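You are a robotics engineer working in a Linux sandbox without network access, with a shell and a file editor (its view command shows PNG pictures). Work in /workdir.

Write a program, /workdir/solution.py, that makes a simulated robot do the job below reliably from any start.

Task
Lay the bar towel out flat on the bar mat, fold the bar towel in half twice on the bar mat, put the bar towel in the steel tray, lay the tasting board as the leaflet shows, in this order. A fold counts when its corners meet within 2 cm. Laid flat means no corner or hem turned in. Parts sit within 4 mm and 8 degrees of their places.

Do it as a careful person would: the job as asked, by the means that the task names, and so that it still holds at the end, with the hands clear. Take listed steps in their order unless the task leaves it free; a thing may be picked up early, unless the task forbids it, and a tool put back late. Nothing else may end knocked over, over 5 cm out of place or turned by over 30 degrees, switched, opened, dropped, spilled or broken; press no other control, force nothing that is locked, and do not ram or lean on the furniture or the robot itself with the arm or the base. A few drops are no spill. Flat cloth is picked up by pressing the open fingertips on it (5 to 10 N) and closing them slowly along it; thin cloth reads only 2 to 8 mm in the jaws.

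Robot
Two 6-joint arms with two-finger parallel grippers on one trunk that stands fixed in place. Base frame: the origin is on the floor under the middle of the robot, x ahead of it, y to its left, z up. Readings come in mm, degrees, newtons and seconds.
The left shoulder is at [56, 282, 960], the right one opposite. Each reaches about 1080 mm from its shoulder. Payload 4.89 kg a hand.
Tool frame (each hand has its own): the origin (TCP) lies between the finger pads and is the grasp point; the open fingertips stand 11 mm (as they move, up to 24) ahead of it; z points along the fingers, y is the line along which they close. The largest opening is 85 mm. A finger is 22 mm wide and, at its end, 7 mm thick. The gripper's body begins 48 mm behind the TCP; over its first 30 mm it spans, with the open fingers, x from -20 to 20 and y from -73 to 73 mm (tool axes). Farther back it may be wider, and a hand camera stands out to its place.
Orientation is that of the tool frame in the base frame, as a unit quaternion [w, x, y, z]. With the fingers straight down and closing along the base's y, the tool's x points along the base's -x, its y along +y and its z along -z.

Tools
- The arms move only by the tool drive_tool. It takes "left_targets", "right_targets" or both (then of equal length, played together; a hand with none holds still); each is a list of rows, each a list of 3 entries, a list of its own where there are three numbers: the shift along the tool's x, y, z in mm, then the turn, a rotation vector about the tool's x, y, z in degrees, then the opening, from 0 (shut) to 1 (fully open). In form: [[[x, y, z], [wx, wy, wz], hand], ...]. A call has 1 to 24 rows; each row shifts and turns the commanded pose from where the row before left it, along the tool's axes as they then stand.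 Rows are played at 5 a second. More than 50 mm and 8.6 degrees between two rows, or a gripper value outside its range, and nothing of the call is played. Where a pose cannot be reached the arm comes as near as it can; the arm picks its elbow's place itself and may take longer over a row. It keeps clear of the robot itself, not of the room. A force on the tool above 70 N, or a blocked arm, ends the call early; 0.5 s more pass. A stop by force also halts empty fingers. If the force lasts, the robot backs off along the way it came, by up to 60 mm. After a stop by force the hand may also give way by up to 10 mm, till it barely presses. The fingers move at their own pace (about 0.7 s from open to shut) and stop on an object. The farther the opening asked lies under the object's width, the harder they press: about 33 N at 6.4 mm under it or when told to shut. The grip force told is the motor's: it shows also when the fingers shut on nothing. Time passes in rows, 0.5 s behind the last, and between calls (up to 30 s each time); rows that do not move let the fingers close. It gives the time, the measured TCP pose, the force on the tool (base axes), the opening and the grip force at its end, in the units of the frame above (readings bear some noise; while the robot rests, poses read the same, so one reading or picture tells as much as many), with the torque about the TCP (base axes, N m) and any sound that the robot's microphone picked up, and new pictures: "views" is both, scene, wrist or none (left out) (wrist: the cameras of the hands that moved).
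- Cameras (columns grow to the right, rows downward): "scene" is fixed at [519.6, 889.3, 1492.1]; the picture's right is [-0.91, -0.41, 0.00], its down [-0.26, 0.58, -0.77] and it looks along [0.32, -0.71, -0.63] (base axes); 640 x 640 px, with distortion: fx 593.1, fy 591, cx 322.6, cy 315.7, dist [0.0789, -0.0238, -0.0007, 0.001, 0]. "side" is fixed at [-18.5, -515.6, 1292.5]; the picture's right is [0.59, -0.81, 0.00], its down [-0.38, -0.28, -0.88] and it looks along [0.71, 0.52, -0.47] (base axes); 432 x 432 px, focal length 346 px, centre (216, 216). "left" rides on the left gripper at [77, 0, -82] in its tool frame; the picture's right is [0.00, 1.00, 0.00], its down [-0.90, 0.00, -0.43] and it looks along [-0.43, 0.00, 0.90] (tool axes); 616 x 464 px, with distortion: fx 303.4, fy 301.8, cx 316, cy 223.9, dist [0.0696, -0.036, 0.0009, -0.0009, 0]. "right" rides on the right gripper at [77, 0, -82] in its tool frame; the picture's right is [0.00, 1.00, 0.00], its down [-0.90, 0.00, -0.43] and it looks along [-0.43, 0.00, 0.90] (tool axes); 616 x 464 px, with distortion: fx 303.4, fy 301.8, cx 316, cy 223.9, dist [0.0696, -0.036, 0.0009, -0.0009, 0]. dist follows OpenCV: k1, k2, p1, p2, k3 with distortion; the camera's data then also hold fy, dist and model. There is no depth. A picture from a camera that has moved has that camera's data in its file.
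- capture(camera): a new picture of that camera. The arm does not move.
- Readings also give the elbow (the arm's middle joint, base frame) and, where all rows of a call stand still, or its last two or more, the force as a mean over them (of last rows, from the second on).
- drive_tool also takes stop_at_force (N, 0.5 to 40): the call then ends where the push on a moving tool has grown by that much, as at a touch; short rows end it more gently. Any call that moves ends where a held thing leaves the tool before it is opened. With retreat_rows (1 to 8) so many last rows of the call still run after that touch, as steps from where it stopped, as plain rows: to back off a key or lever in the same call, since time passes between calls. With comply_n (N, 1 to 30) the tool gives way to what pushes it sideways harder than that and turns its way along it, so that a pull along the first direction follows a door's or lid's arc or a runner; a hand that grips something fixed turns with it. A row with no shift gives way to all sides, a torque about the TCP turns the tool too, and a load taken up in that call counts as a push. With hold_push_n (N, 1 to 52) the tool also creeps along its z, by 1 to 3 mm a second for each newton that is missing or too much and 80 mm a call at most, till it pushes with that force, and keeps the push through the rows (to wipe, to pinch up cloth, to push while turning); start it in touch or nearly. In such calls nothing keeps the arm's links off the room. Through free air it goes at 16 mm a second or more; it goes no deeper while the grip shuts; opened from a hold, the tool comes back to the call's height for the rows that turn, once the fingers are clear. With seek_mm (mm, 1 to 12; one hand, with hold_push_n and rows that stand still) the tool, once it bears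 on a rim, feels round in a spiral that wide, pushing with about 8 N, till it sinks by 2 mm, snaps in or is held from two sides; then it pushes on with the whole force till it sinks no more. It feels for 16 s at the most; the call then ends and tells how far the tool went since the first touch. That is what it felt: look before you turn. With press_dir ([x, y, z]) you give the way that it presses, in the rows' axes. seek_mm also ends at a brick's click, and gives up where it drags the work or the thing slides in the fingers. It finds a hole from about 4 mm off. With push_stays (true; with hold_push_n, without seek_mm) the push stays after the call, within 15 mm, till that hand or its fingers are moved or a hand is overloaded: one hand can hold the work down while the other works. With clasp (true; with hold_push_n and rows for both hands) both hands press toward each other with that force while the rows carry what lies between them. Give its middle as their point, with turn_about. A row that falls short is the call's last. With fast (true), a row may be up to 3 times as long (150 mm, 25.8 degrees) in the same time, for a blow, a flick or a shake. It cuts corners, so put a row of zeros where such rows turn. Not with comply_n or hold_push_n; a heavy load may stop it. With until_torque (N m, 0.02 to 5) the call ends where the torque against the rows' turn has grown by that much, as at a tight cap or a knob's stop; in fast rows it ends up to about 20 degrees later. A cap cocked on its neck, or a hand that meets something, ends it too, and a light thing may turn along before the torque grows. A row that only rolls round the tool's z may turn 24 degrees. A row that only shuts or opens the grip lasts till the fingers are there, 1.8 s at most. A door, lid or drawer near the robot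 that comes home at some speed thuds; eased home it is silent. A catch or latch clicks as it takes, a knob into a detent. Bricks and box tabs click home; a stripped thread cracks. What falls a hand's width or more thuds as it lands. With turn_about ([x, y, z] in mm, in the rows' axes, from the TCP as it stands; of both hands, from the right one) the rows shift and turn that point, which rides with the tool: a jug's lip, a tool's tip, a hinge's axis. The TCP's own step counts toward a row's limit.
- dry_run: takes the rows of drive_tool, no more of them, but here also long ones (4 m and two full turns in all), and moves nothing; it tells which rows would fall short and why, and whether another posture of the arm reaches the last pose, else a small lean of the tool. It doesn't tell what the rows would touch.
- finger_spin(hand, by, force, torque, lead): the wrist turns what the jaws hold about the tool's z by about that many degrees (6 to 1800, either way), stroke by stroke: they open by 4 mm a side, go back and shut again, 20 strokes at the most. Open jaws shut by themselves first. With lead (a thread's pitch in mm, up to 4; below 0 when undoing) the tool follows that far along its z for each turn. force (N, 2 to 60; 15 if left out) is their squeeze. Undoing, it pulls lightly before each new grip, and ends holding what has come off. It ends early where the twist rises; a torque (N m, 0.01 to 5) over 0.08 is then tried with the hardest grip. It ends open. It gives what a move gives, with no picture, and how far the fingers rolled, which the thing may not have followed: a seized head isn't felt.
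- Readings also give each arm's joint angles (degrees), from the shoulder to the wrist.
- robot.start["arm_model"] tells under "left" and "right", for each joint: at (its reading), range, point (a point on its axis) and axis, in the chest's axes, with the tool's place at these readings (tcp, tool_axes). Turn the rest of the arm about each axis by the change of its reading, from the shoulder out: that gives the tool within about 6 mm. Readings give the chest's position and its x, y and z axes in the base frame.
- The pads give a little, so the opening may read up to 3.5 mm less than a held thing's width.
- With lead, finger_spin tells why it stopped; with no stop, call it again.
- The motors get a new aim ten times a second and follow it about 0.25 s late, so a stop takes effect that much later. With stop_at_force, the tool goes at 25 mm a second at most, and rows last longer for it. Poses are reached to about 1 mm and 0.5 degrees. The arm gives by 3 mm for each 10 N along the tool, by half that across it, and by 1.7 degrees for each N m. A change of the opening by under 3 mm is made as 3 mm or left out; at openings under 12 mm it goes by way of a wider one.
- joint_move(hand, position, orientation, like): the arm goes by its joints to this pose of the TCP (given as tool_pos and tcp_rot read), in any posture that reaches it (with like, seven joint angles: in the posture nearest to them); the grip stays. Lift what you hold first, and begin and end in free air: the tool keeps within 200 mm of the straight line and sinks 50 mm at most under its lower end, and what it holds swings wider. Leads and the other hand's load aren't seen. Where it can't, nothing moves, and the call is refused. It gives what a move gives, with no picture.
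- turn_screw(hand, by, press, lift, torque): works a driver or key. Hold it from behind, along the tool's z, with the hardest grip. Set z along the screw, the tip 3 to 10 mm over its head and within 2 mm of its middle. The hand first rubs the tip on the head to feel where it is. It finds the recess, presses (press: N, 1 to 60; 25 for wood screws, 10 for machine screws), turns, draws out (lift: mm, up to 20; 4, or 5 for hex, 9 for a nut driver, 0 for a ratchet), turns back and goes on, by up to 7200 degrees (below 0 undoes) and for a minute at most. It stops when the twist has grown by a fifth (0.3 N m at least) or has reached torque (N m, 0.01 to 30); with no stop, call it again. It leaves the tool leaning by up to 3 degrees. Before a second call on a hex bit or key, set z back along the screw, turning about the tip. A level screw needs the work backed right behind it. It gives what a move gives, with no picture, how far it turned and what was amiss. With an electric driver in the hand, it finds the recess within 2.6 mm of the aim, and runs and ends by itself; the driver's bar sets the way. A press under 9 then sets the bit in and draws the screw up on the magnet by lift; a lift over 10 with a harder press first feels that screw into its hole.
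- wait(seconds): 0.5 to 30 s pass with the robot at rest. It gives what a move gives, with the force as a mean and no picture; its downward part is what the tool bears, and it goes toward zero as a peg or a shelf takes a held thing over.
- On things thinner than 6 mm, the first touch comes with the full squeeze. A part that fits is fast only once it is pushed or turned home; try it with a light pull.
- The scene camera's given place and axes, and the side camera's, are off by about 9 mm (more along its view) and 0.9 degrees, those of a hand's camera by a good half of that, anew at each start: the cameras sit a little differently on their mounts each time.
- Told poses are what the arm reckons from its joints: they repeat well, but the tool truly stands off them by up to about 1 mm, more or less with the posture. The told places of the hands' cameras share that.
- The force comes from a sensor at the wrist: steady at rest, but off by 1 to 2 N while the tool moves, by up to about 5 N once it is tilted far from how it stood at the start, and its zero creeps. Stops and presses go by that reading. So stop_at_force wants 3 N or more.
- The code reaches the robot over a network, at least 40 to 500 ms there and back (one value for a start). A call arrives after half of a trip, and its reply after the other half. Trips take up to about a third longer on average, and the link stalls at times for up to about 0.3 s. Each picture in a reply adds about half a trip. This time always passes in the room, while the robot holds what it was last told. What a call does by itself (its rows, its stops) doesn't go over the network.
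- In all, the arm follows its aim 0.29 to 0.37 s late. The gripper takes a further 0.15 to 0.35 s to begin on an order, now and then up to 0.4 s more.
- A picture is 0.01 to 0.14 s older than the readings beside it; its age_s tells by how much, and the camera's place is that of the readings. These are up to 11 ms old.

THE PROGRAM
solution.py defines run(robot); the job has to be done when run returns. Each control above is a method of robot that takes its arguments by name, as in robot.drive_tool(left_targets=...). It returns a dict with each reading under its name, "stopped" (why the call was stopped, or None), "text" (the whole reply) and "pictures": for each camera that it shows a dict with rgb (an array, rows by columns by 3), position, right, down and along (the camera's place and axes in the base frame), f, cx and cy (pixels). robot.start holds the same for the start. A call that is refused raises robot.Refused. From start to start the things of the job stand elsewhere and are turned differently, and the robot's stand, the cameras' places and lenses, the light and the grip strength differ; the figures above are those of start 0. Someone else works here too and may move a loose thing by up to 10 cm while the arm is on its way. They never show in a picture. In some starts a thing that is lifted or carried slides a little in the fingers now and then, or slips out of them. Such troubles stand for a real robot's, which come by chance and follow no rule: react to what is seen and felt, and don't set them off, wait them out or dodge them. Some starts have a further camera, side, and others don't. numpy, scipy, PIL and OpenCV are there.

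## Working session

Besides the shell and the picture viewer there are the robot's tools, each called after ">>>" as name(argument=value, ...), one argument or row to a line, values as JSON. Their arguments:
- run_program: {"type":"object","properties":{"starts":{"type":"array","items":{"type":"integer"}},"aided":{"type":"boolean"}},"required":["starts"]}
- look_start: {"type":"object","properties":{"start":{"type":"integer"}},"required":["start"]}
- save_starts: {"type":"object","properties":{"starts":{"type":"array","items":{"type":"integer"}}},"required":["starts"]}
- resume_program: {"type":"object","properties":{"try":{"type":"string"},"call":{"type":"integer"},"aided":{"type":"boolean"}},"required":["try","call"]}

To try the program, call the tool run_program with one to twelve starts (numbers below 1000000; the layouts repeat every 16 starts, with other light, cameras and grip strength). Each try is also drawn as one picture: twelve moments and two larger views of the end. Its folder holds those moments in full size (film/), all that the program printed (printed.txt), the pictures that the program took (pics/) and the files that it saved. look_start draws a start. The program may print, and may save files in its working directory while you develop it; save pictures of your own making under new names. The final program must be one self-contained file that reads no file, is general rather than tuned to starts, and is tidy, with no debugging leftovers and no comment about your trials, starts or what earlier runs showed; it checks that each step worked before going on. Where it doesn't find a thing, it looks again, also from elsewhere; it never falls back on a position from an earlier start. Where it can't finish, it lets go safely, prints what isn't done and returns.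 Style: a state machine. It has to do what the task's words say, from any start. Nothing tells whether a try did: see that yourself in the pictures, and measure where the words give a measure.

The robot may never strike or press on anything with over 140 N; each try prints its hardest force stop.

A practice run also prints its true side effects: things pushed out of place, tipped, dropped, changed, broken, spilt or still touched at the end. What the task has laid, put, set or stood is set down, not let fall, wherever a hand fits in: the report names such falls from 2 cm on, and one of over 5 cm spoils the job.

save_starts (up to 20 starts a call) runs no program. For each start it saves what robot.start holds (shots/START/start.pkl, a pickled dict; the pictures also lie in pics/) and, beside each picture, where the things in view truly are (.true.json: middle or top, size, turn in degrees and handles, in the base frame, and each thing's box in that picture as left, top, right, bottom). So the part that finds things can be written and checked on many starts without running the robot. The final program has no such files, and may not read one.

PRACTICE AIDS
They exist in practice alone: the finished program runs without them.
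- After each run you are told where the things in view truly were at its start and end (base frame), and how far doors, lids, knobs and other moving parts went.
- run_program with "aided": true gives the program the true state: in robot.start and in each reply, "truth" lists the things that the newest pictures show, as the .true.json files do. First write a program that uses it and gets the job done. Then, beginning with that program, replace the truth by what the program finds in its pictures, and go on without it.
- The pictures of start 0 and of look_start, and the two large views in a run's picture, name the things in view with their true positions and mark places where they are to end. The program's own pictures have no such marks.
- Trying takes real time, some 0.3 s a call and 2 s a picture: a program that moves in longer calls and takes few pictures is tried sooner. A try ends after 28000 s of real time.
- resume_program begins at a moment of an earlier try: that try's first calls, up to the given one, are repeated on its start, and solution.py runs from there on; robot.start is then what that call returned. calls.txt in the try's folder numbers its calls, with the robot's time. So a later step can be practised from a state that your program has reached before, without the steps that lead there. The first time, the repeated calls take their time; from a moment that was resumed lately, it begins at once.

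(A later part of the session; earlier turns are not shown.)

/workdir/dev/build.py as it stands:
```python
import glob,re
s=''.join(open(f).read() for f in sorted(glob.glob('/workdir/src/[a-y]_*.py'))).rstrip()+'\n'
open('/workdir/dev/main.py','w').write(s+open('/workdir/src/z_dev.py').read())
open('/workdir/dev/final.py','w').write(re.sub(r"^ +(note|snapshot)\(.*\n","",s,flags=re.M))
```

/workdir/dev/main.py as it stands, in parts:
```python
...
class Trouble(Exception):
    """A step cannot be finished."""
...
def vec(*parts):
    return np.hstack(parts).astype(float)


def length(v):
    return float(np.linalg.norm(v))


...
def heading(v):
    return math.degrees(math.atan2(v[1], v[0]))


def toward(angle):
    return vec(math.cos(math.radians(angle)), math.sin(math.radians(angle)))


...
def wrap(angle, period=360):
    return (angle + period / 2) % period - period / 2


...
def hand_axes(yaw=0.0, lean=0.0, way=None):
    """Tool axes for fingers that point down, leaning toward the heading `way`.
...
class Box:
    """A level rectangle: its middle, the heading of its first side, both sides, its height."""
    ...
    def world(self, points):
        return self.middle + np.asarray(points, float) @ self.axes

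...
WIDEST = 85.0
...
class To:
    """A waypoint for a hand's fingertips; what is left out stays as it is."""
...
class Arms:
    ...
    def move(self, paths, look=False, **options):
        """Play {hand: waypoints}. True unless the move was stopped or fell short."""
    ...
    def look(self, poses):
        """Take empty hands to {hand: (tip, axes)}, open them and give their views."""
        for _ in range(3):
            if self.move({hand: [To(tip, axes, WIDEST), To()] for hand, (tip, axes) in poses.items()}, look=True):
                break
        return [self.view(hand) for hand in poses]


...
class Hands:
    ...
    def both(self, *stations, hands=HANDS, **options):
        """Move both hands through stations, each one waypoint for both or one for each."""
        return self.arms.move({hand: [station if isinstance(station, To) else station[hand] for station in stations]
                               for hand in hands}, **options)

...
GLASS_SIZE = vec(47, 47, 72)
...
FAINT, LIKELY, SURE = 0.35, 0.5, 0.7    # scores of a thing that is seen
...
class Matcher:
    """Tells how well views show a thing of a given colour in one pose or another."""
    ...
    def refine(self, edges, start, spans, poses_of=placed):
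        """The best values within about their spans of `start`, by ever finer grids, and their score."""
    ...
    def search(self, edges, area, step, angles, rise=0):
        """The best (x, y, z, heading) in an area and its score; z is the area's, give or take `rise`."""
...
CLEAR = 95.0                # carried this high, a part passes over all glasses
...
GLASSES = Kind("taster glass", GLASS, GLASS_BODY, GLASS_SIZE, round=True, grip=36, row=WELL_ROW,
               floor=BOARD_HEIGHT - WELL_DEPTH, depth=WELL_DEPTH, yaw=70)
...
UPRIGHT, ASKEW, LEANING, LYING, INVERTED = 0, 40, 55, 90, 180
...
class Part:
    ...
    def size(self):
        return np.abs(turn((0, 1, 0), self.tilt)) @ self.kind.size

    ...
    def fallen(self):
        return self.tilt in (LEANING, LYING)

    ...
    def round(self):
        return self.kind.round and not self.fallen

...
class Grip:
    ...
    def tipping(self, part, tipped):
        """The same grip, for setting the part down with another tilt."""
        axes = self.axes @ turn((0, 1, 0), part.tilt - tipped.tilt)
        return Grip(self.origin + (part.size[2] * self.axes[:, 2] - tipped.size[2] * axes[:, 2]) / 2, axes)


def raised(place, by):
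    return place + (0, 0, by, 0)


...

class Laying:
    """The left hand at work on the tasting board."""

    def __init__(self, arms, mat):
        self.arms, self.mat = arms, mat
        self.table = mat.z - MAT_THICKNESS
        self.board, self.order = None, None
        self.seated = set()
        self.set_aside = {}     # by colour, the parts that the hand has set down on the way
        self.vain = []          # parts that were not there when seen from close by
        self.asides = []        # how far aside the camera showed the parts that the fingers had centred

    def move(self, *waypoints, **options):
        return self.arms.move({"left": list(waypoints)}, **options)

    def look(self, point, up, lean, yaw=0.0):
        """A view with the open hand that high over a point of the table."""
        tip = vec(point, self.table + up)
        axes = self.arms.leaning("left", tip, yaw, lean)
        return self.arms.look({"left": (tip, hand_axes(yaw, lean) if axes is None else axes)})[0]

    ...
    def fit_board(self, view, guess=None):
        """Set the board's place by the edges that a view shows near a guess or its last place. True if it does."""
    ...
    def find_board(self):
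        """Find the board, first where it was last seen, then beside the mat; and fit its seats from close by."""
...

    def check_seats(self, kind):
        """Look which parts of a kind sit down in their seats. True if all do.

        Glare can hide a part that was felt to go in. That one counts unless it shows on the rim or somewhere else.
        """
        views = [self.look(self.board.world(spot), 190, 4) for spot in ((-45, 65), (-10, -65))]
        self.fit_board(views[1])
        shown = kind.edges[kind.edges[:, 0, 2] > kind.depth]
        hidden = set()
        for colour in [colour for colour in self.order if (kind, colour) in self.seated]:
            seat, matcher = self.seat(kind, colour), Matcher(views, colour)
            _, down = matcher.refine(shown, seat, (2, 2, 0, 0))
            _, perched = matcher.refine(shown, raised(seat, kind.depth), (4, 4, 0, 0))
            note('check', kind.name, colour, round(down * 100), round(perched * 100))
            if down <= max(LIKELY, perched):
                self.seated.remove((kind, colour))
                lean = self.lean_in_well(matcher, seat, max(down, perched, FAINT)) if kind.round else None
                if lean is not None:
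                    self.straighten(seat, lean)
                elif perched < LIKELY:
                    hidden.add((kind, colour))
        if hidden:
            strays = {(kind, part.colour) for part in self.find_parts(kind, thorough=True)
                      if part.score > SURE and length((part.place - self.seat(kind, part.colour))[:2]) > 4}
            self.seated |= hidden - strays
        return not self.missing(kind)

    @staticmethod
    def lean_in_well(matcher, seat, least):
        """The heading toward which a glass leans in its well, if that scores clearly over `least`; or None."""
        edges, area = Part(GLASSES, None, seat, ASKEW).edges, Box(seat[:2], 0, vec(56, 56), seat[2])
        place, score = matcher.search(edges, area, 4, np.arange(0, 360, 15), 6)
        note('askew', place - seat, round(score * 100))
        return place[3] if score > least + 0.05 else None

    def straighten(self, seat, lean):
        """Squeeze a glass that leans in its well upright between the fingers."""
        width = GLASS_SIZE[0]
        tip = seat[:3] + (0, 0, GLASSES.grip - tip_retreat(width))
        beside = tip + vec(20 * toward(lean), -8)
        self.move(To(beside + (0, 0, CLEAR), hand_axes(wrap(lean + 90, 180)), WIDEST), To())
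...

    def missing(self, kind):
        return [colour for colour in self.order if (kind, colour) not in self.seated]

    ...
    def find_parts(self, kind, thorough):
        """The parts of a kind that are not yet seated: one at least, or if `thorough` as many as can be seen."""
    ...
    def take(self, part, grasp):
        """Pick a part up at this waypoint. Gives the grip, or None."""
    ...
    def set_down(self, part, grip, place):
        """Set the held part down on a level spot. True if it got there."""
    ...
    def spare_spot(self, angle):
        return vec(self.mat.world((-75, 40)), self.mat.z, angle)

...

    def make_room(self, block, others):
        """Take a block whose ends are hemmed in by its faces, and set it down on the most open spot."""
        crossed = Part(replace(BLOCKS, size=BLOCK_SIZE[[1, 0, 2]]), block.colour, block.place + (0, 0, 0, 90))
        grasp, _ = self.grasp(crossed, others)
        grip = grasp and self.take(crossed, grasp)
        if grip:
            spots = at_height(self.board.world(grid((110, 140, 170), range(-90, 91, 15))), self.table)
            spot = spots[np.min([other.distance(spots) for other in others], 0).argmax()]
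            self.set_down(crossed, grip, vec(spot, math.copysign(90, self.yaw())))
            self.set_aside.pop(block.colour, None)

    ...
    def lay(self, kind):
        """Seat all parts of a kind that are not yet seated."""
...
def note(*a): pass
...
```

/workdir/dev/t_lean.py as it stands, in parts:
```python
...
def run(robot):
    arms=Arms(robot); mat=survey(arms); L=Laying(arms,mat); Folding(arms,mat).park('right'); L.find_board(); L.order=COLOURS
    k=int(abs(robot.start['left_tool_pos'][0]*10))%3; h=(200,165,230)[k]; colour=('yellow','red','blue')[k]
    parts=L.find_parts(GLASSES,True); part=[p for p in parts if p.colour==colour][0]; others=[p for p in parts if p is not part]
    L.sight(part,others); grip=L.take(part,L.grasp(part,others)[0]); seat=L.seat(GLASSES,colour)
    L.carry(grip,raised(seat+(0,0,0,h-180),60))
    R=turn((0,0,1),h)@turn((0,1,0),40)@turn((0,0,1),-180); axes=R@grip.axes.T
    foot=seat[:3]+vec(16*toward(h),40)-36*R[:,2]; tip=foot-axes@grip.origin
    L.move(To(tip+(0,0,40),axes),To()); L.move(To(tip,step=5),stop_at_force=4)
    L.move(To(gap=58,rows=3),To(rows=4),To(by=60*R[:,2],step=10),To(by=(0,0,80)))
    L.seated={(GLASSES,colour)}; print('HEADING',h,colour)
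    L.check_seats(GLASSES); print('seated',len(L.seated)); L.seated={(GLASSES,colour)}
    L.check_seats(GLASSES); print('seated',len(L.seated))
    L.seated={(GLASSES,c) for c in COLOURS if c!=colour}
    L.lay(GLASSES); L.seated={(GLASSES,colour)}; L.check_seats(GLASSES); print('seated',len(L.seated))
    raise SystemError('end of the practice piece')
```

>>> run_program(
  starts=[208,209,213,214],
  aided=true,
)

```text
start 208: the program crashed; ended at 187 s after 55 calls; force stops 0; side effects: none; picture: runs/077_start208/film.png
truly, at the start (base frame, mm): bar towel middle [945.0, -341.0, 761.0], its own corners [[885.0, -362.0, 741.0], [950.0, -431.0, 759.0], [985.0, -422.0, 744.0], [872.0, -274.0, 741.0]], 20% lying open; bar mat top [800.0, -10.0, 744.0], turned -90.0 degrees; towel tray top [725.0, -375.0, 744.0], turned -90.0 degrees; yellow taster glass middle [897.0, 330.0, 776.0], turned -69.0 degrees; yellow name block middle [850.0, 413.0, 756.0], turned -92.0 degrees; red taster glass middle [783.0, 565.0, 776.0], turned -75.0 degrees; red name block middle [839.0, 244.0, 756.0], turned -122.0 degrees; black taster glass middle [905.0, 250.0, 776.0], turned -104.0 degrees; black name block middle [809.0, 465.0, 756.0], turned -112.0 degrees; blue taster glass middle [928.0, 400.0, 776.0], turned -86.0 degrees; blue name block middle [807.0, 364.0, 756.0], turned -97.0 degrees; steel tray middle [725.0, -375.0, 751.0], turned -90.0 degrees
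truly, at the end (base frame, mm): bar towel middle [945.0, -341.0, 761.0], its own corners [[885.0, -362.0, 741.0], [950.0, -431.0, 759.0], [985.0, -422.0, 744.0], [872.0, -274.0, 741.0]], 20% lying open; bar mat top [800.0, -10.0, 744.0], turned -90.0 degrees; towel tray top [725.0, -375.0, 744.0], turned -90.0 degrees; yellow taster glass middle [897.0, 330.0, 776.0], turned -69.0 degrees; yellow name block middle [850.0, 413.0, 756.0], turned -92.0 degrees; red taster glass middle [728.0, 413.0, 783.0], turned -97.0 degrees; red name block middle [839.0, 244.0, 756.0], turned -122.0 degrees; black taster glass middle [905.0, 250.0, 776.0], turned -104.0 degrees; black name block middle [809.0, 465.0, 756.0], turned -112.0 degrees; blue taster glass middle [928.0, 400.0, 776.0], turned -86.0 degrees; blue name block middle [807.0, 364.0, 756.0], turned -97.0 degrees; tasting board middle [723.0, 374.0, 755.0], turned -92.0 degrees; steel tray middle [725.0, -375.0, 751.0], turned -90.0 degrees
search board [705.3, 369.3, 739.3, 0.2] 103
board [704.2, 369.8, 739.3, 0.2] 104
close red [781.3, 564.1, 739.3, 0.0] 75
gripped True
HEADING 165 red
board [704.2, 369.7, 739.3, 0.2] 100
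check taster glass red 18 22
askew [-18.9, 2.5, -6.9, 191.1] 53
seated 0
board [694.5, 374.7, 739.3, -0.9] 39
check taster glass red 7 18
askew [5.4, 9.5, -7.5, 153.6] 53
seated 0
TAKE red taster glass
close red [728.9, 414.0, 748.8, -45.0] 44
board [705.3, 374.2, 739.3, -2.0] 36
search board [723.6, 374.0, 739.3, -2.0] 104
board [722.7, 373.7, 739.3, -2.0] 97
Traceback (most recent call last):
  File "solution.py", line 1984, in run
    L.lay(GLASSES); L.seated={(GLASSES,colour)}; L.check_seats(GLASSES); print('seated',len(L.seated))
    ~~~~~^^^^^^^^^
  File "solution.py", line 1844, in lay
    raise Trouble(f"the {self.missing(kind)[0]} {kind.name} was not found")
<run_path>.Trouble: the red taster glass was not found

start 209: the program crashed; ended at 115 s after 41 calls; force stops 0; side effects: none; picture: runs/077_start209/film.png
truly, at the start (base frame, mm): bar towel middle [945.0, -341.0, 761.0], its own corners [[885.0, -362.0, 741.0], [950.0, -431.0, 759.0], [985.0, -422.0, 744.0], [872.0, -274.0, 741.0]], 20% lying open; bar mat top [800.0, -10.0, 744.0], turned -90.0 degrees; towel tray top [725.0, -375.0, 744.0], turned -90.0 degrees; yellow taster glass middle [930.0, 329.0, 776.0], turned -81.0 degrees; yellow name block middle [849.0, 390.0, 756.0], turned -112.0 degrees; red taster glass middle [944.0, 486.0, 776.0], turned -79.0 degrees; red name block middle [800.0, 247.0, 756.0], turned -99.0 degrees; black taster glass middle [954.0, 247.0, 776.0], turned -100.0 degrees; black name block middle [843.0, 460.0, 756.0], turned -49.0 degrees; blue taster glass middle [951.0, 413.0, 776.0], turned -109.0 degrees; blue name block middle [820.0, 312.0, 756.0], turned -109.0 degrees; tasting board middle [705.0, 370.0, 755.0], turned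 -90.0 degrees; steel tray middle [725.0, -375.0, 751.0], turned -90.0 degrees
truly, at the end (base frame, mm): bar towel middle [945.0, -341.0, 761.0], its own corners [[885.0, -362.0, 741.0], [950.0, -431.0, 759.0], [985.0, -422.0, 744.0], [872.0, -274.0, 741.0]], 20% lying open; bar mat top [800.0, -10.0, 744.0], turned -90.0 degrees; towel tray top [725.0, -375.0, 744.0], turned -90.0 degrees; yellow taster glass middle [930.0, 329.0, 776.0], turned -81.0 degrees; yellow name block middle [849.0, 390.0, 756.0], turned -112.0 degrees; red taster glass middle [728.0, 407.0, 783.0], turned -74.0 degrees; red name block middle [800.0, 247.0, 756.0], turned -99.0 degrees; black taster glass middle [954.0, 247.0, 776.0], turned -100.0 degrees; black name block middle [843.0, 460.0, 756.0], turned -49.0 degrees; blue taster glass middle [951.0, 413.0, 776.0], turned -109.0 degrees; blue name block middle [820.0, 312.0, 756.0], turned -109.0 degrees; tasting board middle [725.0, 372.0, 755.0], turned -91.0 degrees; steel tray middle [725.0, -375.0, 751.0], turned -90.0 degrees
search board [706.7, 369.5, 739.9, 0.1] 103
board [705.9, 369.8, 739.9, 0.2] 106
close red [944.7, 487.1, 739.9, 0.0] 67
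gripped True
HEADING 165 red
board [705.6, 369.8, 739.9, 0.1] 101
check taster glass red 21 23
askew [-17.0, 4.1, -6.8, 181.3] 62
seated 0
board [698.6, 372.5, 739.9, -0.9] 36
check taster glass red 19 16
askew [5.6, 3.6, -8.4, 172.9] 52
seated 0
Traceback (most recent call last):
  File "solution.py", line 1984, in run
    L.lay(GLASSES); L.seated={(GLASSES,colour)}; L.check_seats(GLASSES); print('seated',len(L.seated))
    ~~~~~^^^^^^^^^
  File "solution.py", line 1844, in lay
    raise Trouble(f"the {self.missing(kind)[0]} {kind.name} was not found")
<run_path>.Trouble: the red taster glass was not found

start 213: the program crashed; ended at 118 s after 41 calls; force stops 0; side effects: none; picture: runs/077_start213/film.png
truly, at the start (base frame, mm): bar towel middle [945.0, -341.0, 761.0], its own corners [[885.0, -362.0, 741.0], [950.0, -431.0, 759.0], [985.0, -422.0, 744.0], [872.0, -274.0, 741.0]], 20% lying open; bar mat top [800.0, -10.0, 744.0], turned -90.0 degrees; towel tray top [725.0, -375.0, 744.0], turned -90.0 degrees; yellow taster glass middle [938.0, 353.0, 776.0], turned -81.0 degrees; yellow name block middle [875.0, 358.0, 756.0], turned -107.0 degrees; red taster glass middle [959.0, 512.0, 776.0], turned -91.0 degrees; red name block middle [800.0, 259.0, 756.0], turned -108.0 degrees; black taster glass middle [905.0, 234.0, 776.0], turned -62.0 degrees; black name block middle [796.0, 512.0, 756.0], turned -62.0 degrees; blue taster glass middle [920.0, 436.0, 776.0], turned -113.0 degrees; blue name block middle [805.0, 371.0, 756.0], turned -108.0 degrees; steel tray middle [725.0, -375.0, 751.0], turned -90.0 degrees
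truly, at the end (base frame, mm): bar towel middle [945.0, -341.0, 761.0], its own corners [[885.0, -362.0, 741.0], [950.0, -431.0, 759.0], [985.0, -422.0, 744.0], [872.0, -274.0, 741.0]], 20% lying open; bar mat top [800.0, -10.0, 744.0], turned -90.0 degrees; towel tray top [725.0, -375.0, 744.0], turned -90.0 degrees; yellow taster glass middle [938.0, 353.0, 776.0], turned -81.0 degrees; yellow name block middle [875.0, 358.0, 756.0], turned -107.0 degrees; red taster glass middle [724.0, 410.0, 782.0], turned -113.0 degrees; red name block middle [800.0, 259.0, 756.0], turned -108.0 degrees; black taster glass middle [905.0, 234.0, 776.0], turned -62.0 degrees; black name block middle [796.0, 512.0, 756.0], turned -62.0 degrees; blue taster glass middle [920.0, 436.0, 776.0], turned -113.0 degrees; blue name block middle [805.0, 371.0, 756.0], turned -108.0 degrees; tasting board middle [720.0, 373.0, 755.0], turned -92.0 degrees; steel tray middle [725.0, -375.0, 751.0], turned -90.0 degrees
search board [706.4, 368.9, 739.9, 0.2] 103
board [706.0, 368.8, 739.9, 0.2] 106
close red [960.6, 511.7, 739.9, 0.0] 78
gripped True
HEADING 165 red
board [705.7, 369.1, 739.9, 0.1] 101
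check taster glass red 17 22
askew [-17.6, 4.2, -7.5, 186.9] 52
seated 0
board [713.2, 372.1, 739.9, -1.1] 26
check taster glass red 20 16
askew [-15.9, 10.6, 1.9, 157.4] 43
seated 0
Traceback (most recent call last):
  File "solution.py", line 1984, in run
    L.lay(GLASSES); L.seated={(GLASSES,colour)}; L.check_seats(GLASSES); print('seated',len(L.seated))
    ~~~~~^^^^^^^^^
  File "solution.py", line 1844, in lay
    raise Trouble(f"the {self.missing(kind)[0]} {kind.name} was not found")
<run_path>.Trouble: the red taster glass was not found

start 214: the program crashed; ended at 132 s after 42 calls; force stops 0; side effects: none; picture: runs/077_start214/film.png
truly, at the start (base frame, mm): bar towel middle [945.0, -341.0, 761.0], its own corners [[885.0, -362.0, 741.0], [950.0, -431.0, 759.0], [985.0, -422.0, 744.0], [872.0, -274.0, 741.0]], 20% lying open; bar mat top [800.0, -10.0, 744.0], turned -90.0 degrees; towel tray top [725.0, -375.0, 744.0], turned -90.0 degrees; yellow taster glass middle [934.0, 344.0, 776.0], turned -85.0 degrees; yellow name block middle [861.0, 363.0, 756.0], turned -108.0 degrees; red taster glass middle [905.0, 523.0, 776.0], turned -56.0 degrees; red name block middle [848.0, 233.0, 756.0], turned -87.0 degrees; black taster glass middle [923.0, 246.0, 776.0], turned -122.0 degrees; black name block middle [822.0, 529.0, 756.0], turned -113.0 degrees; blue taster glass middle [883.0, 443.0, 776.0], turned -100.0 degrees; blue name block middle [808.0, 378.0, 756.0], turned -90.0 degrees; steel tray middle [725.0, -375.0, 751.0], turned -90.0 degrees; tasting board middle [705.0, 370.0, 755.0], turned -90.0 degrees
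truly, at the end (base frame, mm): bar towel middle [945.0, -341.0, 761.0], its own corners [[885.0, -362.0, 741.0], [950.0, -431.0, 759.0], [985.0, -422.0, 744.0], [872.0, -274.0, 741.0]], 20% lying open; bar mat top [800.0, -10.0, 744.0], turned -90.0 degrees; towel tray top [725.0, -375.0, 744.0], turned -90.0 degrees; yellow taster glass middle [934.0, 344.0, 776.0], turned -85.0 degrees; yellow name block middle [861.0, 363.0, 756.0], turned -108.0 degrees; red taster glass middle [729.0, 411.0, 783.0], turned -95.0 degrees; red name block middle [848.0, 233.0, 756.0], turned -87.0 degrees; black taster glass middle [923.0, 246.0, 776.0], turned -122.0 degrees; black name block middle [822.0, 529.0, 756.0], turned -113.0 degrees; blue taster glass middle [883.0, 443.0, 776.0], turned -100.0 degrees; blue name block middle [808.0, 378.0, 756.0], turned -90.0 degrees; tasting board middle [724.0, 374.0, 755.0], turned -92.0 degrees; steel tray middle [725.0, -375.0, 751.0], turned -90.0 degrees; leaflet middle [1107.0, 317.0, 873.0], turned -96.0 degrees
search board [705.5, 369.1, 739.5, 0.0] 98
board [705.5, 369.9, 739.5, 0.0] 106
close red [904.6, 523.0, 739.5, 0.0] 75
gripped True
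HEADING 165 red
board [705.6, 370.1, 739.5, 0.1] 103
check taster glass red 19 22
askew [-19.0, 2.9, -4.1, 193.0] 51
seated 0
board [697.5, 374.9, 739.5, -2.3] 32
check taster glass red 15 19
askew [4.5, 7.5, -6.9, 179.5] 58
seated 0
Traceback (most recent call last):
  File "solution.py", line 1984, in run
    L.lay(GLASSES); L.seated={(GLASSES,colour)}; L.check_seats(GLASSES); print('seated',len(L.seated))
    ~~~~~^^^^^^^^^
  File "solution.py", line 1844, in lay
    raise Trouble(f"the {self.missing(kind)[0]} {kind.name} was not found")
<run_path>.Trouble: the red taster glass was not found
```

```bash
cd /workdir; python3 - <<'E'
s=open('src/j_board.py').read()
a=s.index('    def check_seats'); b=s.index('    def missing(self')
s=s[:a]+'''    def check_seats(self, kind):
        """Look which parts of a kind sit down in their seats. True if all do.

        Glare can hide a part that was felt to go in. That one counts unless it shows on the rim, askew or elsewhere.
        """
        views = [self.look(self.board.world(spot), 190, 4) for spot in ((-45, 65), (-10, -65))]
        self.fit_board(views[1])
        shown = kind.edges[kind.edges[:, 0, 2] > kind.depth]
        hidden = set()
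        for colour in [colour for colour in self.order if (kind, colour) in self.seated]:
            seat, matcher = self.seat(kind, colour), Matcher(views, colour)
            _, down = matcher.refine(shown, seat, (2, 2, 0, 0))
            _, perched = matcher.refine(shown, raised(seat, kind.depth), (4, 4, 0, 0))
            note('check', kind.name, colour, round(down * 100), round(perched * 100))
            if down > max(LIKELY, perched):
                continue
            lean = lean_in_well(matcher, seat, max(down, perched, FAINT)) if kind.round else None
            if lean is not None:
                self.straighten(colour, lean)
                return False
            self.seated.remove((kind, colour))
            if perched < LIKELY:
                hidden.add((kind, colour))
        if hidden:
            strays = {(kind, part.colour) for part in self.find_parts(kind, thorough=True)
                      if part.score > SURE and length((part.place - self.seat(kind, part.colour))[:2]) > 4}
            self.seated |= hidden - strays
        return not self.missing(kind)

    def straighten(self, colour, lean):
        """Raise the rim of a glass that leans in its well with one finger, until it stands between both."""
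        self.straightened[colour] += 1
        if self.straightened[colour] > 2:
            raise Trouble(f"the {colour} taster glass leans in its well")
        well, width = self.seat(GLASSES, colour)[:3], GLASS_SIZE[0]
        beside = well + vec(22 * toward(lean), 22)
        self.move(To(beside + (0, 0, CLEAR), hand_axes(wrap(lean + 90, 180)), WIDEST), To())
        if self.move(To(beside, step=10), stop_at_force=6):
            self.move(To(well + vec(VARIANT[0] * toward(lean), VARIANT[1]), rows=10), To(well + (0, 0, 54), gap=width, rows=10),
                      To(gap=width - 6, rows=2), To(rows=3), To(gap=width + 12, rows=3))
        self.move(To(rows=3), To(by=(0, 0, 60), step=15))
        self.find_board()

'''+s[b:]
s=s.replace('''class Laying:
''','''def lean_in_well(matcher, seat, least):
    """The heading toward which a glass leans in its well, if that scores clearly over `least`; or None."""
    edges, area = Part(GLASSES, None, seat, ASKEW).edges, Box(seat[:2], 0, vec(56, 56), seat[2])
    place, score = matcher.search(edges, area, 4, np.arange(0, 360, 15), 6)
    note('askew', place - seat, round(score * 100))
    return heading((place - seat)[:2]) if score > least + 0.05 else None


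class Laying:
''')
s=s.replace('''        self.seated = set()
''','''        self.seated = set()
        self.straightened = Counter()
''')
open('src/j_board.py','w').write(s)
t=open('dev/t_lean.py').read()
t=t.replace("k=int(abs(robot.start['left_tool_pos'][0]*10))%3; h=(200,165,230)[k]; colour=('yellow','red','blue')[k]","import os; global VARIANT; r=os.urandom(2); h=(200,165)[r[0]%2]; colour='red'; VARIANT=((6,48),(-2,52),(10,36))[r[1]%3]")
t=t.replace("print('HEADING',h,colour)","print('HEADING',h,VARIANT)")
t=t[:t.index("    L.check_seats(GLASSES); print('seated',len(L.seated)); L.seated")]+"""    L.check_seats(GLASSES); L.straightened['red']=5
    try: L.find_parts=lambda *a,**k: []; L.check_seats(GLASSES)
    except Trouble as e: print(e)
    raise SystemExit(3)
"""
open('dev/t_lean.py','w').write(t)
E
python3 dev/build.py; cat dev/main.py dev/t_lean.py | sed "s/note('found'.*/pass/; s/note('search board'.*/pass/; s/note('close'.*/pass/; s/note('gripped'.*/pass/; s/raise SystemExit(3)/raise ValueError(open('dev\/t_lean.py').name)/" > solution.py; python3 -m py_compile solution.py
```

```text
(no output)
```

>>> run_program(
  starts=[208,209,210,212,213,214],
  aided=true,
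)

```text
start 208: the program crashed; ended at 95 s after 30 calls; force stops 0; side effects: none; picture: runs/078_start208/film.png
truly, at the start (base frame, mm): bar towel middle [945.0, -341.0, 761.0], its own corners [[885.0, -362.0, 741.0], [950.0, -431.0, 759.0], [985.0, -422.0, 744.0], [872.0, -274.0, 741.0]], 20% lying open; bar mat top [800.0, -10.0, 744.0], turned -90.0 degrees; towel tray top [725.0, -375.0, 744.0], turned -90.0 degrees; yellow taster glass middle [897.0, 330.0, 776.0], turned -69.0 degrees; yellow name block middle [850.0, 413.0, 756.0], turned -92.0 degrees; red taster glass middle [783.0, 565.0, 776.0], turned -75.0 degrees; red name block middle [839.0, 244.0, 756.0], turned -122.0 degrees; black taster glass middle [905.0, 250.0, 776.0], turned -104.0 degrees; black name block middle [809.0, 465.0, 756.0], turned -112.0 degrees; blue taster glass middle [928.0, 400.0, 776.0], turned -86.0 degrees; blue name block middle [807.0, 364.0, 756.0], turned -97.0 degrees; steel tray middle [725.0, -375.0, 751.0], turned -90.0 degrees
truly, at the end (base frame, mm): bar towel middle [945.0, -341.0, 761.0], its own corners [[885.0, -362.0, 741.0], [950.0, -431.0, 759.0], [985.0, -422.0, 744.0], [872.0, -274.0, 741.0]], 20% lying open; bar mat top [800.0, -10.0, 744.0], turned -90.0 degrees; towel tray top [725.0, -375.0, 744.0], turned -90.0 degrees; yellow taster glass middle [897.0, 330.0, 776.0], turned -69.0 degrees; yellow name block middle [850.0, 413.0, 756.0], turned -92.0 degrees; red taster glass middle [705.0, 410.0, 785.0], turned -101.0 degrees; red name block middle [839.0, 244.0, 756.0], turned -122.0 degrees; black taster glass middle [905.0, 250.0, 776.0], turned -104.0 degrees; black name block middle [809.0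, 465.0, 756.0], turned -112.0 degrees; blue taster glass middle [928.0, 400.0, 776.0], turned -86.0 degrees; blue name block middle [807.0, 364.0, 756.0], turned -97.0 degrees; tasting board middle [705.0, 370.0, 755.0], turned -90.0 degrees; steel tray middle [725.0, -375.0, 751.0], turned -90.0 degrees
board [704.1, 369.9, 739.3, 0.2] 104
HEADING 165 (6, 48)
board [703.8, 369.2, 739.3, 0.2] 100
check taster glass red 13 21
askew [-17.0, 5.2, -8.6, 192.5] 60
board [704.3, 369.8, 739.3, 0.2] 101
board [704.1, 369.8, 739.3, 0.1] 100
check taster glass red 19 20
askew [-18.9, 5.8, -3.9, 193.0] 50
the red taster glass leans in its well
Traceback (most recent call last):
  File "solution.py", line 1991, in run
    raise ValueError(open('dev/t_lean.py').name)
                     ~~~~^^^^^^^^^^^^^^^^^
FileNotFoundError: [Errno 2] No such file or directory: 'dev/t_lean.py'

start 209: the program crashed; ended at 80 s after 30 calls; force stops 0; side effects: none; picture: runs/078_start209/film.png
truly, at the start (base frame, mm): bar towel middle [945.0, -341.0, 761.0], its own corners [[885.0, -362.0, 741.0], [950.0, -431.0, 759.0], [985.0, -422.0, 744.0], [872.0, -274.0, 741.0]], 20% lying open; bar mat top [800.0, -10.0, 744.0], turned -90.0 degrees; towel tray top [725.0, -375.0, 744.0], turned -90.0 degrees; yellow taster glass middle [930.0, 329.0, 776.0], turned -81.0 degrees; yellow name block middle [849.0, 390.0, 756.0], turned -112.0 degrees; red taster glass middle [944.0, 486.0, 776.0], turned -79.0 degrees; red name block middle [800.0, 247.0, 756.0], turned -99.0 degrees; black taster glass middle [954.0, 247.0, 776.0], turned -100.0 degrees; black name block middle [843.0, 460.0, 756.0], turned -49.0 degrees; blue taster glass middle [951.0, 413.0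, 776.0], turned -109.0 degrees; blue name block middle [820.0, 312.0, 756.0], turned -109.0 degrees; tasting board middle [705.0, 370.0, 755.0], turned -90.0 degrees; steel tray middle [725.0, -375.0, 751.0], turned -90.0 degrees
truly, at the end (base frame, mm): bar towel middle [945.0, -341.0, 761.0], its own corners [[885.0, -362.0, 741.0], [950.0, -431.0, 759.0], [985.0, -422.0, 744.0], [872.0, -274.0, 741.0]], 20% lying open; bar mat top [800.0, -10.0, 744.0], turned -90.0 degrees; towel tray top [725.0, -375.0, 744.0], turned -90.0 degrees; yellow taster glass middle [930.0, 329.0, 776.0], turned -81.0 degrees; yellow name block middle [849.0, 390.0, 756.0], turned -112.0 degrees; red taster glass middle [705.0, 408.0, 784.0], turned -73.0 degrees; red name block middle [800.0, 247.0, 756.0], turned -99.0 degrees; black taster glass middle [954.0, 247.0, 776.0], turned -100.0 degrees; black name block middle [843.0, 460.0, 756.0], turned -49.0 degrees; blue taster glass middle [951.0, 413.0, 776.0], turned -109.0 degrees; blue name block middle [820.0, 312.0, 756.0], turned -109.0 degrees; tasting board middle [705.0, 370.0, 755.0], turned -90.0 degrees; steel tray middle [725.0, -375.0, 751.0], turned -90.0 degrees; leaflet middle [1115.0, 355.0, 873.0], turned -96.0 degrees
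board [705.6, 369.6, 739.9, 0.1] 106
HEADING 165 (-2, 52)
board [705.7, 370.0, 739.9, 0.2] 99
check taster glass red 18 23
askew [-16.6, 4.4, -9.4, 179.8] 59
board [705.7, 369.7, 739.9, 0.3] 103
board [705.9, 369.4, 739.9, 0.2] 101
check taster glass red 19 23
askew [-15.8, 4.2, -9.2, 179.8] 59
the red taster glass leans in its well
Traceback (most recent call last):
  File "solution.py", line 1991, in run
    raise ValueError(open('dev/t_lean.py').name)
                     ~~~~^^^^^^^^^^^^^^^^^
FileNotFoundError: [Errno 2] No such file or directory: 'dev/t_lean.py'

start 210: the program crashed; ended at 86 s after 31 calls; force stops 0; side effects: none; picture: runs/078_start210/film.png
truly, at the start (base frame, mm): bar towel middle [945.0, -341.0, 761.0], its own corners [[885.0, -362.0, 741.0], [950.0, -431.0, 759.0], [985.0, -422.0, 744.0], [872.0, -274.0, 741.0]], 20% lying open; bar mat top [800.0, -10.0, 744.0], turned -90.0 degrees; towel tray top [725.0, -375.0, 744.0], turned -90.0 degrees; yellow taster glass middle [902.0, 350.0, 776.0], turned -88.0 degrees; yellow name block middle [817.0, 400.0, 756.0], turned -75.0 degrees; red taster glass middle [800.0, 558.0, 776.0], turned -74.0 degrees; red name block middle [821.0, 246.0, 756.0], turned -89.0 degrees; black taster glass middle [891.0, 227.0, 776.0], turned -83.0 degrees; black name block middle [826.0, 482.0, 756.0], turned -92.0 degrees; blue taster glass middle [891.0, 470.0, 776.0], turned -103.0 degrees; blue name block middle [794.0, 323.0, 756.0], turned -101.0 degrees; tasting board middle [705.0, 370.0, 755.0], turned -90.0 degrees; steel tray middle [725.0, -375.0, 751.0], turned -90.0 degrees
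truly, at the end (base frame, mm): bar towel middle [945.0, -341.0, 761.0], its own corners [[885.0, -362.0, 741.0], [950.0, -431.0, 759.0], [985.0, -422.0, 744.0], [872.0, -274.0, 741.0]], 20% lying open; bar mat top [800.0, -10.0, 744.0], turned -90.0 degrees; towel tray top [725.0, -375.0, 744.0], turned -90.0 degrees; yellow taster glass middle [902.0, 350.0, 776.0], turned -88.0 degrees; yellow name block middle [817.0, 400.0, 756.0], turned -75.0 degrees; red taster glass middle [707.0, 397.0, 784.0], turned -63.0 degrees; red name block middle [821.0, 246.0, 756.0], turned -89.0 degrees; black taster glass middle [891.0, 227.0, 776.0], turned -83.0 degrees; black name block middle [826.0, 482.0, 756.0], turned -92.0 degrees; blue taster glass middle [891.0, 470.0, 776.0], turned -103.0 degrees; blue name block middle [794.0, 323.0, 756.0], turned -101.0 degrees; tasting board middle [705.0, 370.0, 755.0], turned -90.0 degrees; steel tray middle [725.0, -375.0, 751.0], turned -90.0 degrees; leaflet middle [1085.0, 352.0, 873.0], turned -82.0 degrees
board [704.2, 371.1, 739.3, 0.1] 105
HEADING 200 (-2, 52)
board [703.9, 371.1, 739.3, 0.0] 101
check taster glass red 12 17
askew [-16.5, -6.5, -6.4, 209.0] 56
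board [703.9, 370.9, 739.3, 0.1] 102
board [704.1, 370.8, 739.3, 0.0] 101
check taster glass red 16 20
askew [-15.1, -5.4, -7.5, 172.5] 51
the red taster glass leans in its well
Traceback (most recent call last):
  File "solution.py", line 1991, in run
    raise ValueError(open('dev/t_lean.py').name)
                     ~~~~^^^^^^^^^^^^^^^^^
FileNotFoundError: [Errno 2] No such file or directory: 'dev/t_lean.py'

start 212: the program crashed; ended at 87 s after 31 calls; force stops 0; side effects: none; picture: runs/078_start212/film.png
truly, at the start (base frame, mm): bar towel middle [945.0, -341.0, 761.0], its own corners [[885.0, -362.0, 741.0], [950.0, -431.0, 759.0], [985.0, -422.0, 744.0], [872.0, -274.0, 741.0]], 20% lying open; bar mat top [800.0, -10.0, 744.0], turned -90.0 degrees; towel tray top [725.0, -375.0, 744.0], turned -90.0 degrees; yellow taster glass middle [920.0, 331.0, 776.0], turned -107.0 degrees; yellow name block middle [828.0, 399.0, 756.0], turned -109.0 degrees; red taster glass middle [842.0, 567.0, 776.0], turned -74.0 degrees; red name block middle [860.0, 258.0, 756.0], turned -106.0 degrees; black taster glass middle [928.0, 248.0, 776.0], turned -95.0 degrees; black name block middle [842.0, 496.0, 756.0], turned -120.0 degrees; blue taster glass middle [892.0, 417.0, 776.0], turned -96.0 degrees; blue name block middle [795.0, 243.0, 756.0], turned -109.0 degrees; tasting board middle [705.0, 370.0, 755.0], turned -90.0 degrees; steel tray middle [725.0, -375.0, 751.0], turned -90.0 degrees
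truly, at the end (base frame, mm): bar towel middle [945.0, -341.0, 761.0], its own corners [[885.0, -362.0, 741.0], [950.0, -431.0, 759.0], [985.0, -422.0, 744.0], [872.0, -274.0, 741.0]], 20% lying open; bar mat top [800.0, -10.0, 744.0], turned -90.0 degrees; towel tray top [725.0, -375.0, 744.0], turned -90.0 degrees; yellow taster glass middle [920.0, 331.0, 776.0], turned -107.0 degrees; yellow name block middle [828.0, 399.0, 756.0], turned -109.0 degrees; red taster glass middle [704.0, 406.0, 784.0], turned -91.0 degrees; red name block middle [860.0, 258.0, 756.0], turned -106.0 degrees; black taster glass middle [928.0, 248.0, 776.0], turned -95.0 degrees; black name block middle [842.0, 496.0, 756.0], turned -120.0 degrees; blue taster glass middle [892.0, 417.0, 776.0], turned -96.0 degrees; blue name block middle [795.0, 243.0, 756.0], turned -109.0 degrees; tasting board middle [705.0, 370.0, 755.0], turned -90.0 degrees; steel tray middle [725.0, -375.0, 751.0], turned -90.0 degrees; leaflet middle [1080.0, 300.0, 873.0], turned -87.0 degrees
board [705.8, 369.9, 739.9, 0.1] 106
HEADING 165 (6, 48)
board [705.8, 369.8, 739.9, 0.0] 101
check taster glass red 12 21
askew [-15.1, 3.0, -9.6, 186.5] 56
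board [705.6, 370.1, 739.9, 0.1] 102
board [705.9, 369.6, 739.9, 0.0] 102
check taster glass red 12 22
askew [-18.0, 2.5, -7.1, 189.8] 58
the red taster glass leans in its well
Traceback (most recent call last):
  File "solution.py", line 1991, in run
    raise ValueError(open('dev/t_lean.py').name)
                     ~~~~^^^^^^^^^^^^^^^^^
FileNotFoundError: [Errno 2] No such file or directory: 'dev/t_lean.py'

start 213: the program crashed; ended at 85 s after 30 calls; force stops 0; side effects: none; picture: runs/078_start213/film.png
truly, at the start (base frame, mm): bar towel middle [945.0, -341.0, 761.0], its own corners [[885.0, -362.0, 741.0], [950.0, -431.0, 759.0], [985.0, -422.0, 744.0], [872.0, -274.0, 741.0]], 20% lying open; bar mat top [800.0, -10.0, 744.0], turned -90.0 degrees; towel tray top [725.0, -375.0, 744.0], turned -90.0 degrees; yellow taster glass middle [938.0, 353.0, 776.0], turned -81.0 degrees; yellow name block middle [875.0, 358.0, 756.0], turned -107.0 degrees; red taster glass middle [959.0, 512.0, 776.0], turned -91.0 degrees; red name block middle [800.0, 259.0, 756.0], turned -108.0 degrees; black taster glass middle [905.0, 234.0, 776.0], turned -62.0 degrees; black name block middle [796.0, 512.0, 756.0], turned -62.0 degrees; blue taster glass middle [920.0, 436.0, 776.0], turned -113.0 degrees; blue name block middle [805.0, 371.0, 756.0], turned -108.0 degrees; steel tray middle [725.0, -375.0, 751.0], turned -90.0 degrees
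truly, at the end (base frame, mm): bar towel middle [945.0, -341.0, 761.0], its own corners [[885.0, -362.0, 741.0], [950.0, -431.0, 759.0], [985.0, -422.0, 744.0], [872.0, -274.0, 741.0]], 20% lying open; bar mat top [800.0, -10.0, 744.0], turned -90.0 degrees; towel tray top [725.0, -375.0, 744.0], turned -90.0 degrees; yellow taster glass middle [938.0, 353.0, 776.0], turned -81.0 degrees; yellow name block middle [875.0, 358.0, 756.0], turned -107.0 degrees; red taster glass middle [706.0, 397.0, 784.0], turned -81.0 degrees; red name block middle [800.0, 259.0, 756.0], turned -108.0 degrees; black taster glass middle [905.0, 234.0, 776.0], turned -62.0 degrees; black name block middle [796.0, 512.0, 756.0], turned -62.0 degrees; blue taster glass middle [920.0, 436.0, 776.0], turned -113.0 degrees; blue name block middle [805.0, 371.0, 756.0], turned -108.0 degrees; tasting board middle [705.0, 370.0, 755.0], turned -90.0 degrees; steel tray middle [725.0, -375.0, 751.0], turned -90.0 degrees; leaflet middle [1131.0, 324.0, 873.0], turned -100.0 degrees
board [705.4, 369.2, 739.9, 0.0] 106
HEADING 200 (6, 48)
board [705.6, 368.9, 739.9, 0.0] 101
check taster glass red 12 20
askew [-15.0, -4.5, -10.1, 185.6] 56
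board [705.1, 369.0, 739.9, 0.1] 103
board [705.3, 369.0, 739.9, 0.1] 101
check taster glass red 13 19
askew [-14.5, -4.9, -10.1, 186.5] 56
the red taster glass leans in its well
Traceback (most recent call last):
  File "solution.py", line 1991, in run
    raise ValueError(open('dev/t_lean.py').name)
                     ~~~~^^^^^^^^^^^^^^^^^
FileNotFoundError: [Errno 2] No such file or directory: 'dev/t_lean.py'

start 214: the program crashed; ended at 95 s after 31 calls; force stops 0; side effects: none; picture: runs/078_start214/film.png
truly, at the start (base frame, mm): bar towel middle [945.0, -341.0, 761.0], its own corners [[885.0, -362.0, 741.0], [950.0, -431.0, 759.0], [985.0, -422.0, 744.0], [872.0, -274.0, 741.0]], 20% lying open; bar mat top [800.0, -10.0, 744.0], turned -90.0 degrees; towel tray top [725.0, -375.0, 744.0], turned -90.0 degrees; yellow taster glass middle [934.0, 344.0, 776.0], turned -85.0 degrees; yellow name block middle [861.0, 363.0, 756.0], turned -108.0 degrees; red taster glass middle [905.0, 523.0, 776.0], turned -56.0 degrees; red name block middle [848.0, 233.0, 756.0], turned -87.0 degrees; black taster glass middle [923.0, 246.0, 776.0], turned -122.0 degrees; black name block middle [822.0, 529.0, 756.0], turned -113.0 degrees; blue taster glass middle [883.0, 443.0, 776.0], turned -100.0 degrees; blue name block middle [808.0, 378.0, 756.0], turned -90.0 degrees; steel tray middle [725.0, -375.0, 751.0], turned -90.0 degrees; tasting board middle [705.0, 370.0, 755.0], turned -90.0 degrees
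truly, at the end (base frame, mm): bar towel middle [945.0, -341.0, 761.0], its own corners [[885.0, -362.0, 741.0], [950.0, -431.0, 759.0], [985.0, -422.0, 744.0], [872.0, -274.0, 741.0]], 20% lying open; bar mat top [800.0, -10.0, 744.0], turned -90.0 degrees; towel tray top [725.0, -375.0, 744.0], turned -90.0 degrees; yellow taster glass middle [934.0, 344.0, 776.0], turned -85.0 degrees; yellow name block middle [861.0, 363.0, 756.0], turned -108.0 degrees; red taster glass middle [704.0, 406.0, 784.0], turned -92.0 degrees; red name block middle [848.0, 233.0, 756.0], turned -87.0 degrees; black taster glass middle [923.0, 246.0, 776.0], turned -122.0 degrees; black name block middle [822.0, 529.0, 756.0], turned -113.0 degrees; blue taster glass middle [883.0, 443.0, 776.0], turned -100.0 degrees; blue name block middle [808.0, 378.0, 756.0], turned -90.0 degrees; tasting board middle [705.0, 370.0, 755.0], turned -90.0 degrees; steel tray middle [725.0, -375.0, 751.0], turned -90.0 degrees; leaflet middle [1107.0, 317.0, 873.0], turned -96.0 degrees
board [705.5, 369.9, 739.4, 0.1] 106
HEADING 165 (-2, 52)
board [705.7, 369.7, 739.4, 0.0] 103
check taster glass red 17 23
askew [-16.2, 3.9, -9.4, 183.2] 56
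board [705.3, 369.9, 739.4, 0.1] 103
board [705.5, 369.7, 739.4, 0.1] 103
check taster glass red 17 23
askew [-19.0, 2.9, -4.9, 191.1] 55
the red taster glass leans in its well
Traceback (most recent call last):
  File "solution.py", line 1991, in run
    raise ValueError(open('dev/t_lean.py').name)
                     ~~~~^^^^^^^^^^^^^^^^^
FileNotFoundError: [Errno 2] No such file or directory: 'dev/t_lean.py'
```

```bash
cd /workdir; grep -n "def hand_axes" -A8 src/a_geometry.py; python3 - <<'E'
s=open('src/j_board.py').read()
def sub(a,b):
    global s
    assert s.count(a)==1,a; s=s.replace(a,b)
a=s.index('    def straighten'); b=s.index('    def missing(self'); s=s[:a]+s[b:]
a=s.index('def lean_in_well'); b=s.index('class Laying:')
s=s[:a]+'''def glass_askew(matcher, colour, seat):
    """The likeliest way in which a glass leans in its well."""
    glass = Part(GLASSES, colour, seat, ASKEW)
    place, score = matcher.search(glass.edges, Box(seat[:2], 0, vec(56, 56), seat[2]), 4, np.arange(0, 360, 15), 6)
    note('askew', place - seat, round(score * 100))
    return replace(glass, place=vec(place[:3], heading((place - seat)[:2])), score=score)


'''+s[b:]
sub('''        self.straightened = Counter()
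''','')
sub('''            lean = lean_in_well(matcher, seat, max(down, perched, FAINT)) if kind.round else None
            if lean is not None:
                self.straighten(colour, lean)
                return False
            self.seated.remove((kind, colour))
''','''            self.seated.remove((kind, colour))
            glass = kind is GLASSES and glass_askew(matcher, colour, seat)
            if glass and glass.score > max(down, perched, FAINT) + 0.05:
                self.pull_out(glass)
                return False
''')
sub('return self.tilt in (LEANING, LYING)','return self.tilt in (ASKEW, LEANING, LYING)')
sub('''    def make_room(self''','''    def pull_out(self, glass):
        """Take a glass that leans in its well along its own axis, and stand it on the mat."""
        lean, middle = glass.place[3], glass.place[:3] + (0, 0, glass.size[2] / 2)
        grip = self.take(glass, To(middle, hand_axes(wrap(lean, 180), -ASKEW, lean)))
        if grip:
            upright = replace(glass, tilt=UPRIGHT)
            self.set_down(upright, grip.tipping(glass, upright), self.spare_spot(lean))
        self.find_board()

    def make_room(self''')
open('src/j_board.py','w').write(s)
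t=open('dev/t_lean.py').read()
t=t.replace("    parts=L.find_parts(GLASSES,True); part=","""    VARIANT=r[1]%2
    if VARIANT: L.missing=lambda kind:[c for c in ('black','yellow') if (kind,c) not in L.seated]; L.lay(GLASSES); del L.missing
    parts=L.find_parts(GLASSES,True); part=""")
t=t.replace("L.seated={(GLASSES,colour)}; print('HEADING'","L.seated|={(GLASSES,colour)}; print('HEADING'")
t=t[:t.index("    L.check_seats(GLASSES); L.straightened")]+"""    L.check_seats(GLASSES)
    L.missing=lambda kind:[c for c in ('red',) if (kind,c) not in L.seated]
    if L.set_aside: L.lay(GLASSES)
    open('dev/t_lean.py')
"""
open('dev/t_lean.py','w').write(t)
E
python3 dev/build.py; awk 'length>120' dev/final.py; cat dev/main.py dev/t_lean.py | sed "s/note('found'.*/pass/; s/note('search board'.*/pass/; s/note('close'.*/pass/; s/note('board'.*/pass/; s/note('room'.*/pass/;s/note('in hand'.*/pass/;s/note('down'.*/pass/" > solution.py; python3 -m py_compile solution.py
```

```text
61:def hand_axes(yaw=0.0, lean=0.0, way=None):
62-    """Tool axes for fingers that point down, leaning toward the heading `way`.
63-
64-    At yaw 0 they close along the base's y and the camera looks ahead; it also leans that way by default.
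65-    """
66-    ahead = toward(yaw if way is None else way)
67-    return turn((ahead[1], -ahead[0], 0), lean) @ turn((0, 0, 1), yaw) @ np.diag([-1.0, 1.0, -1.0])
68-
69-
```

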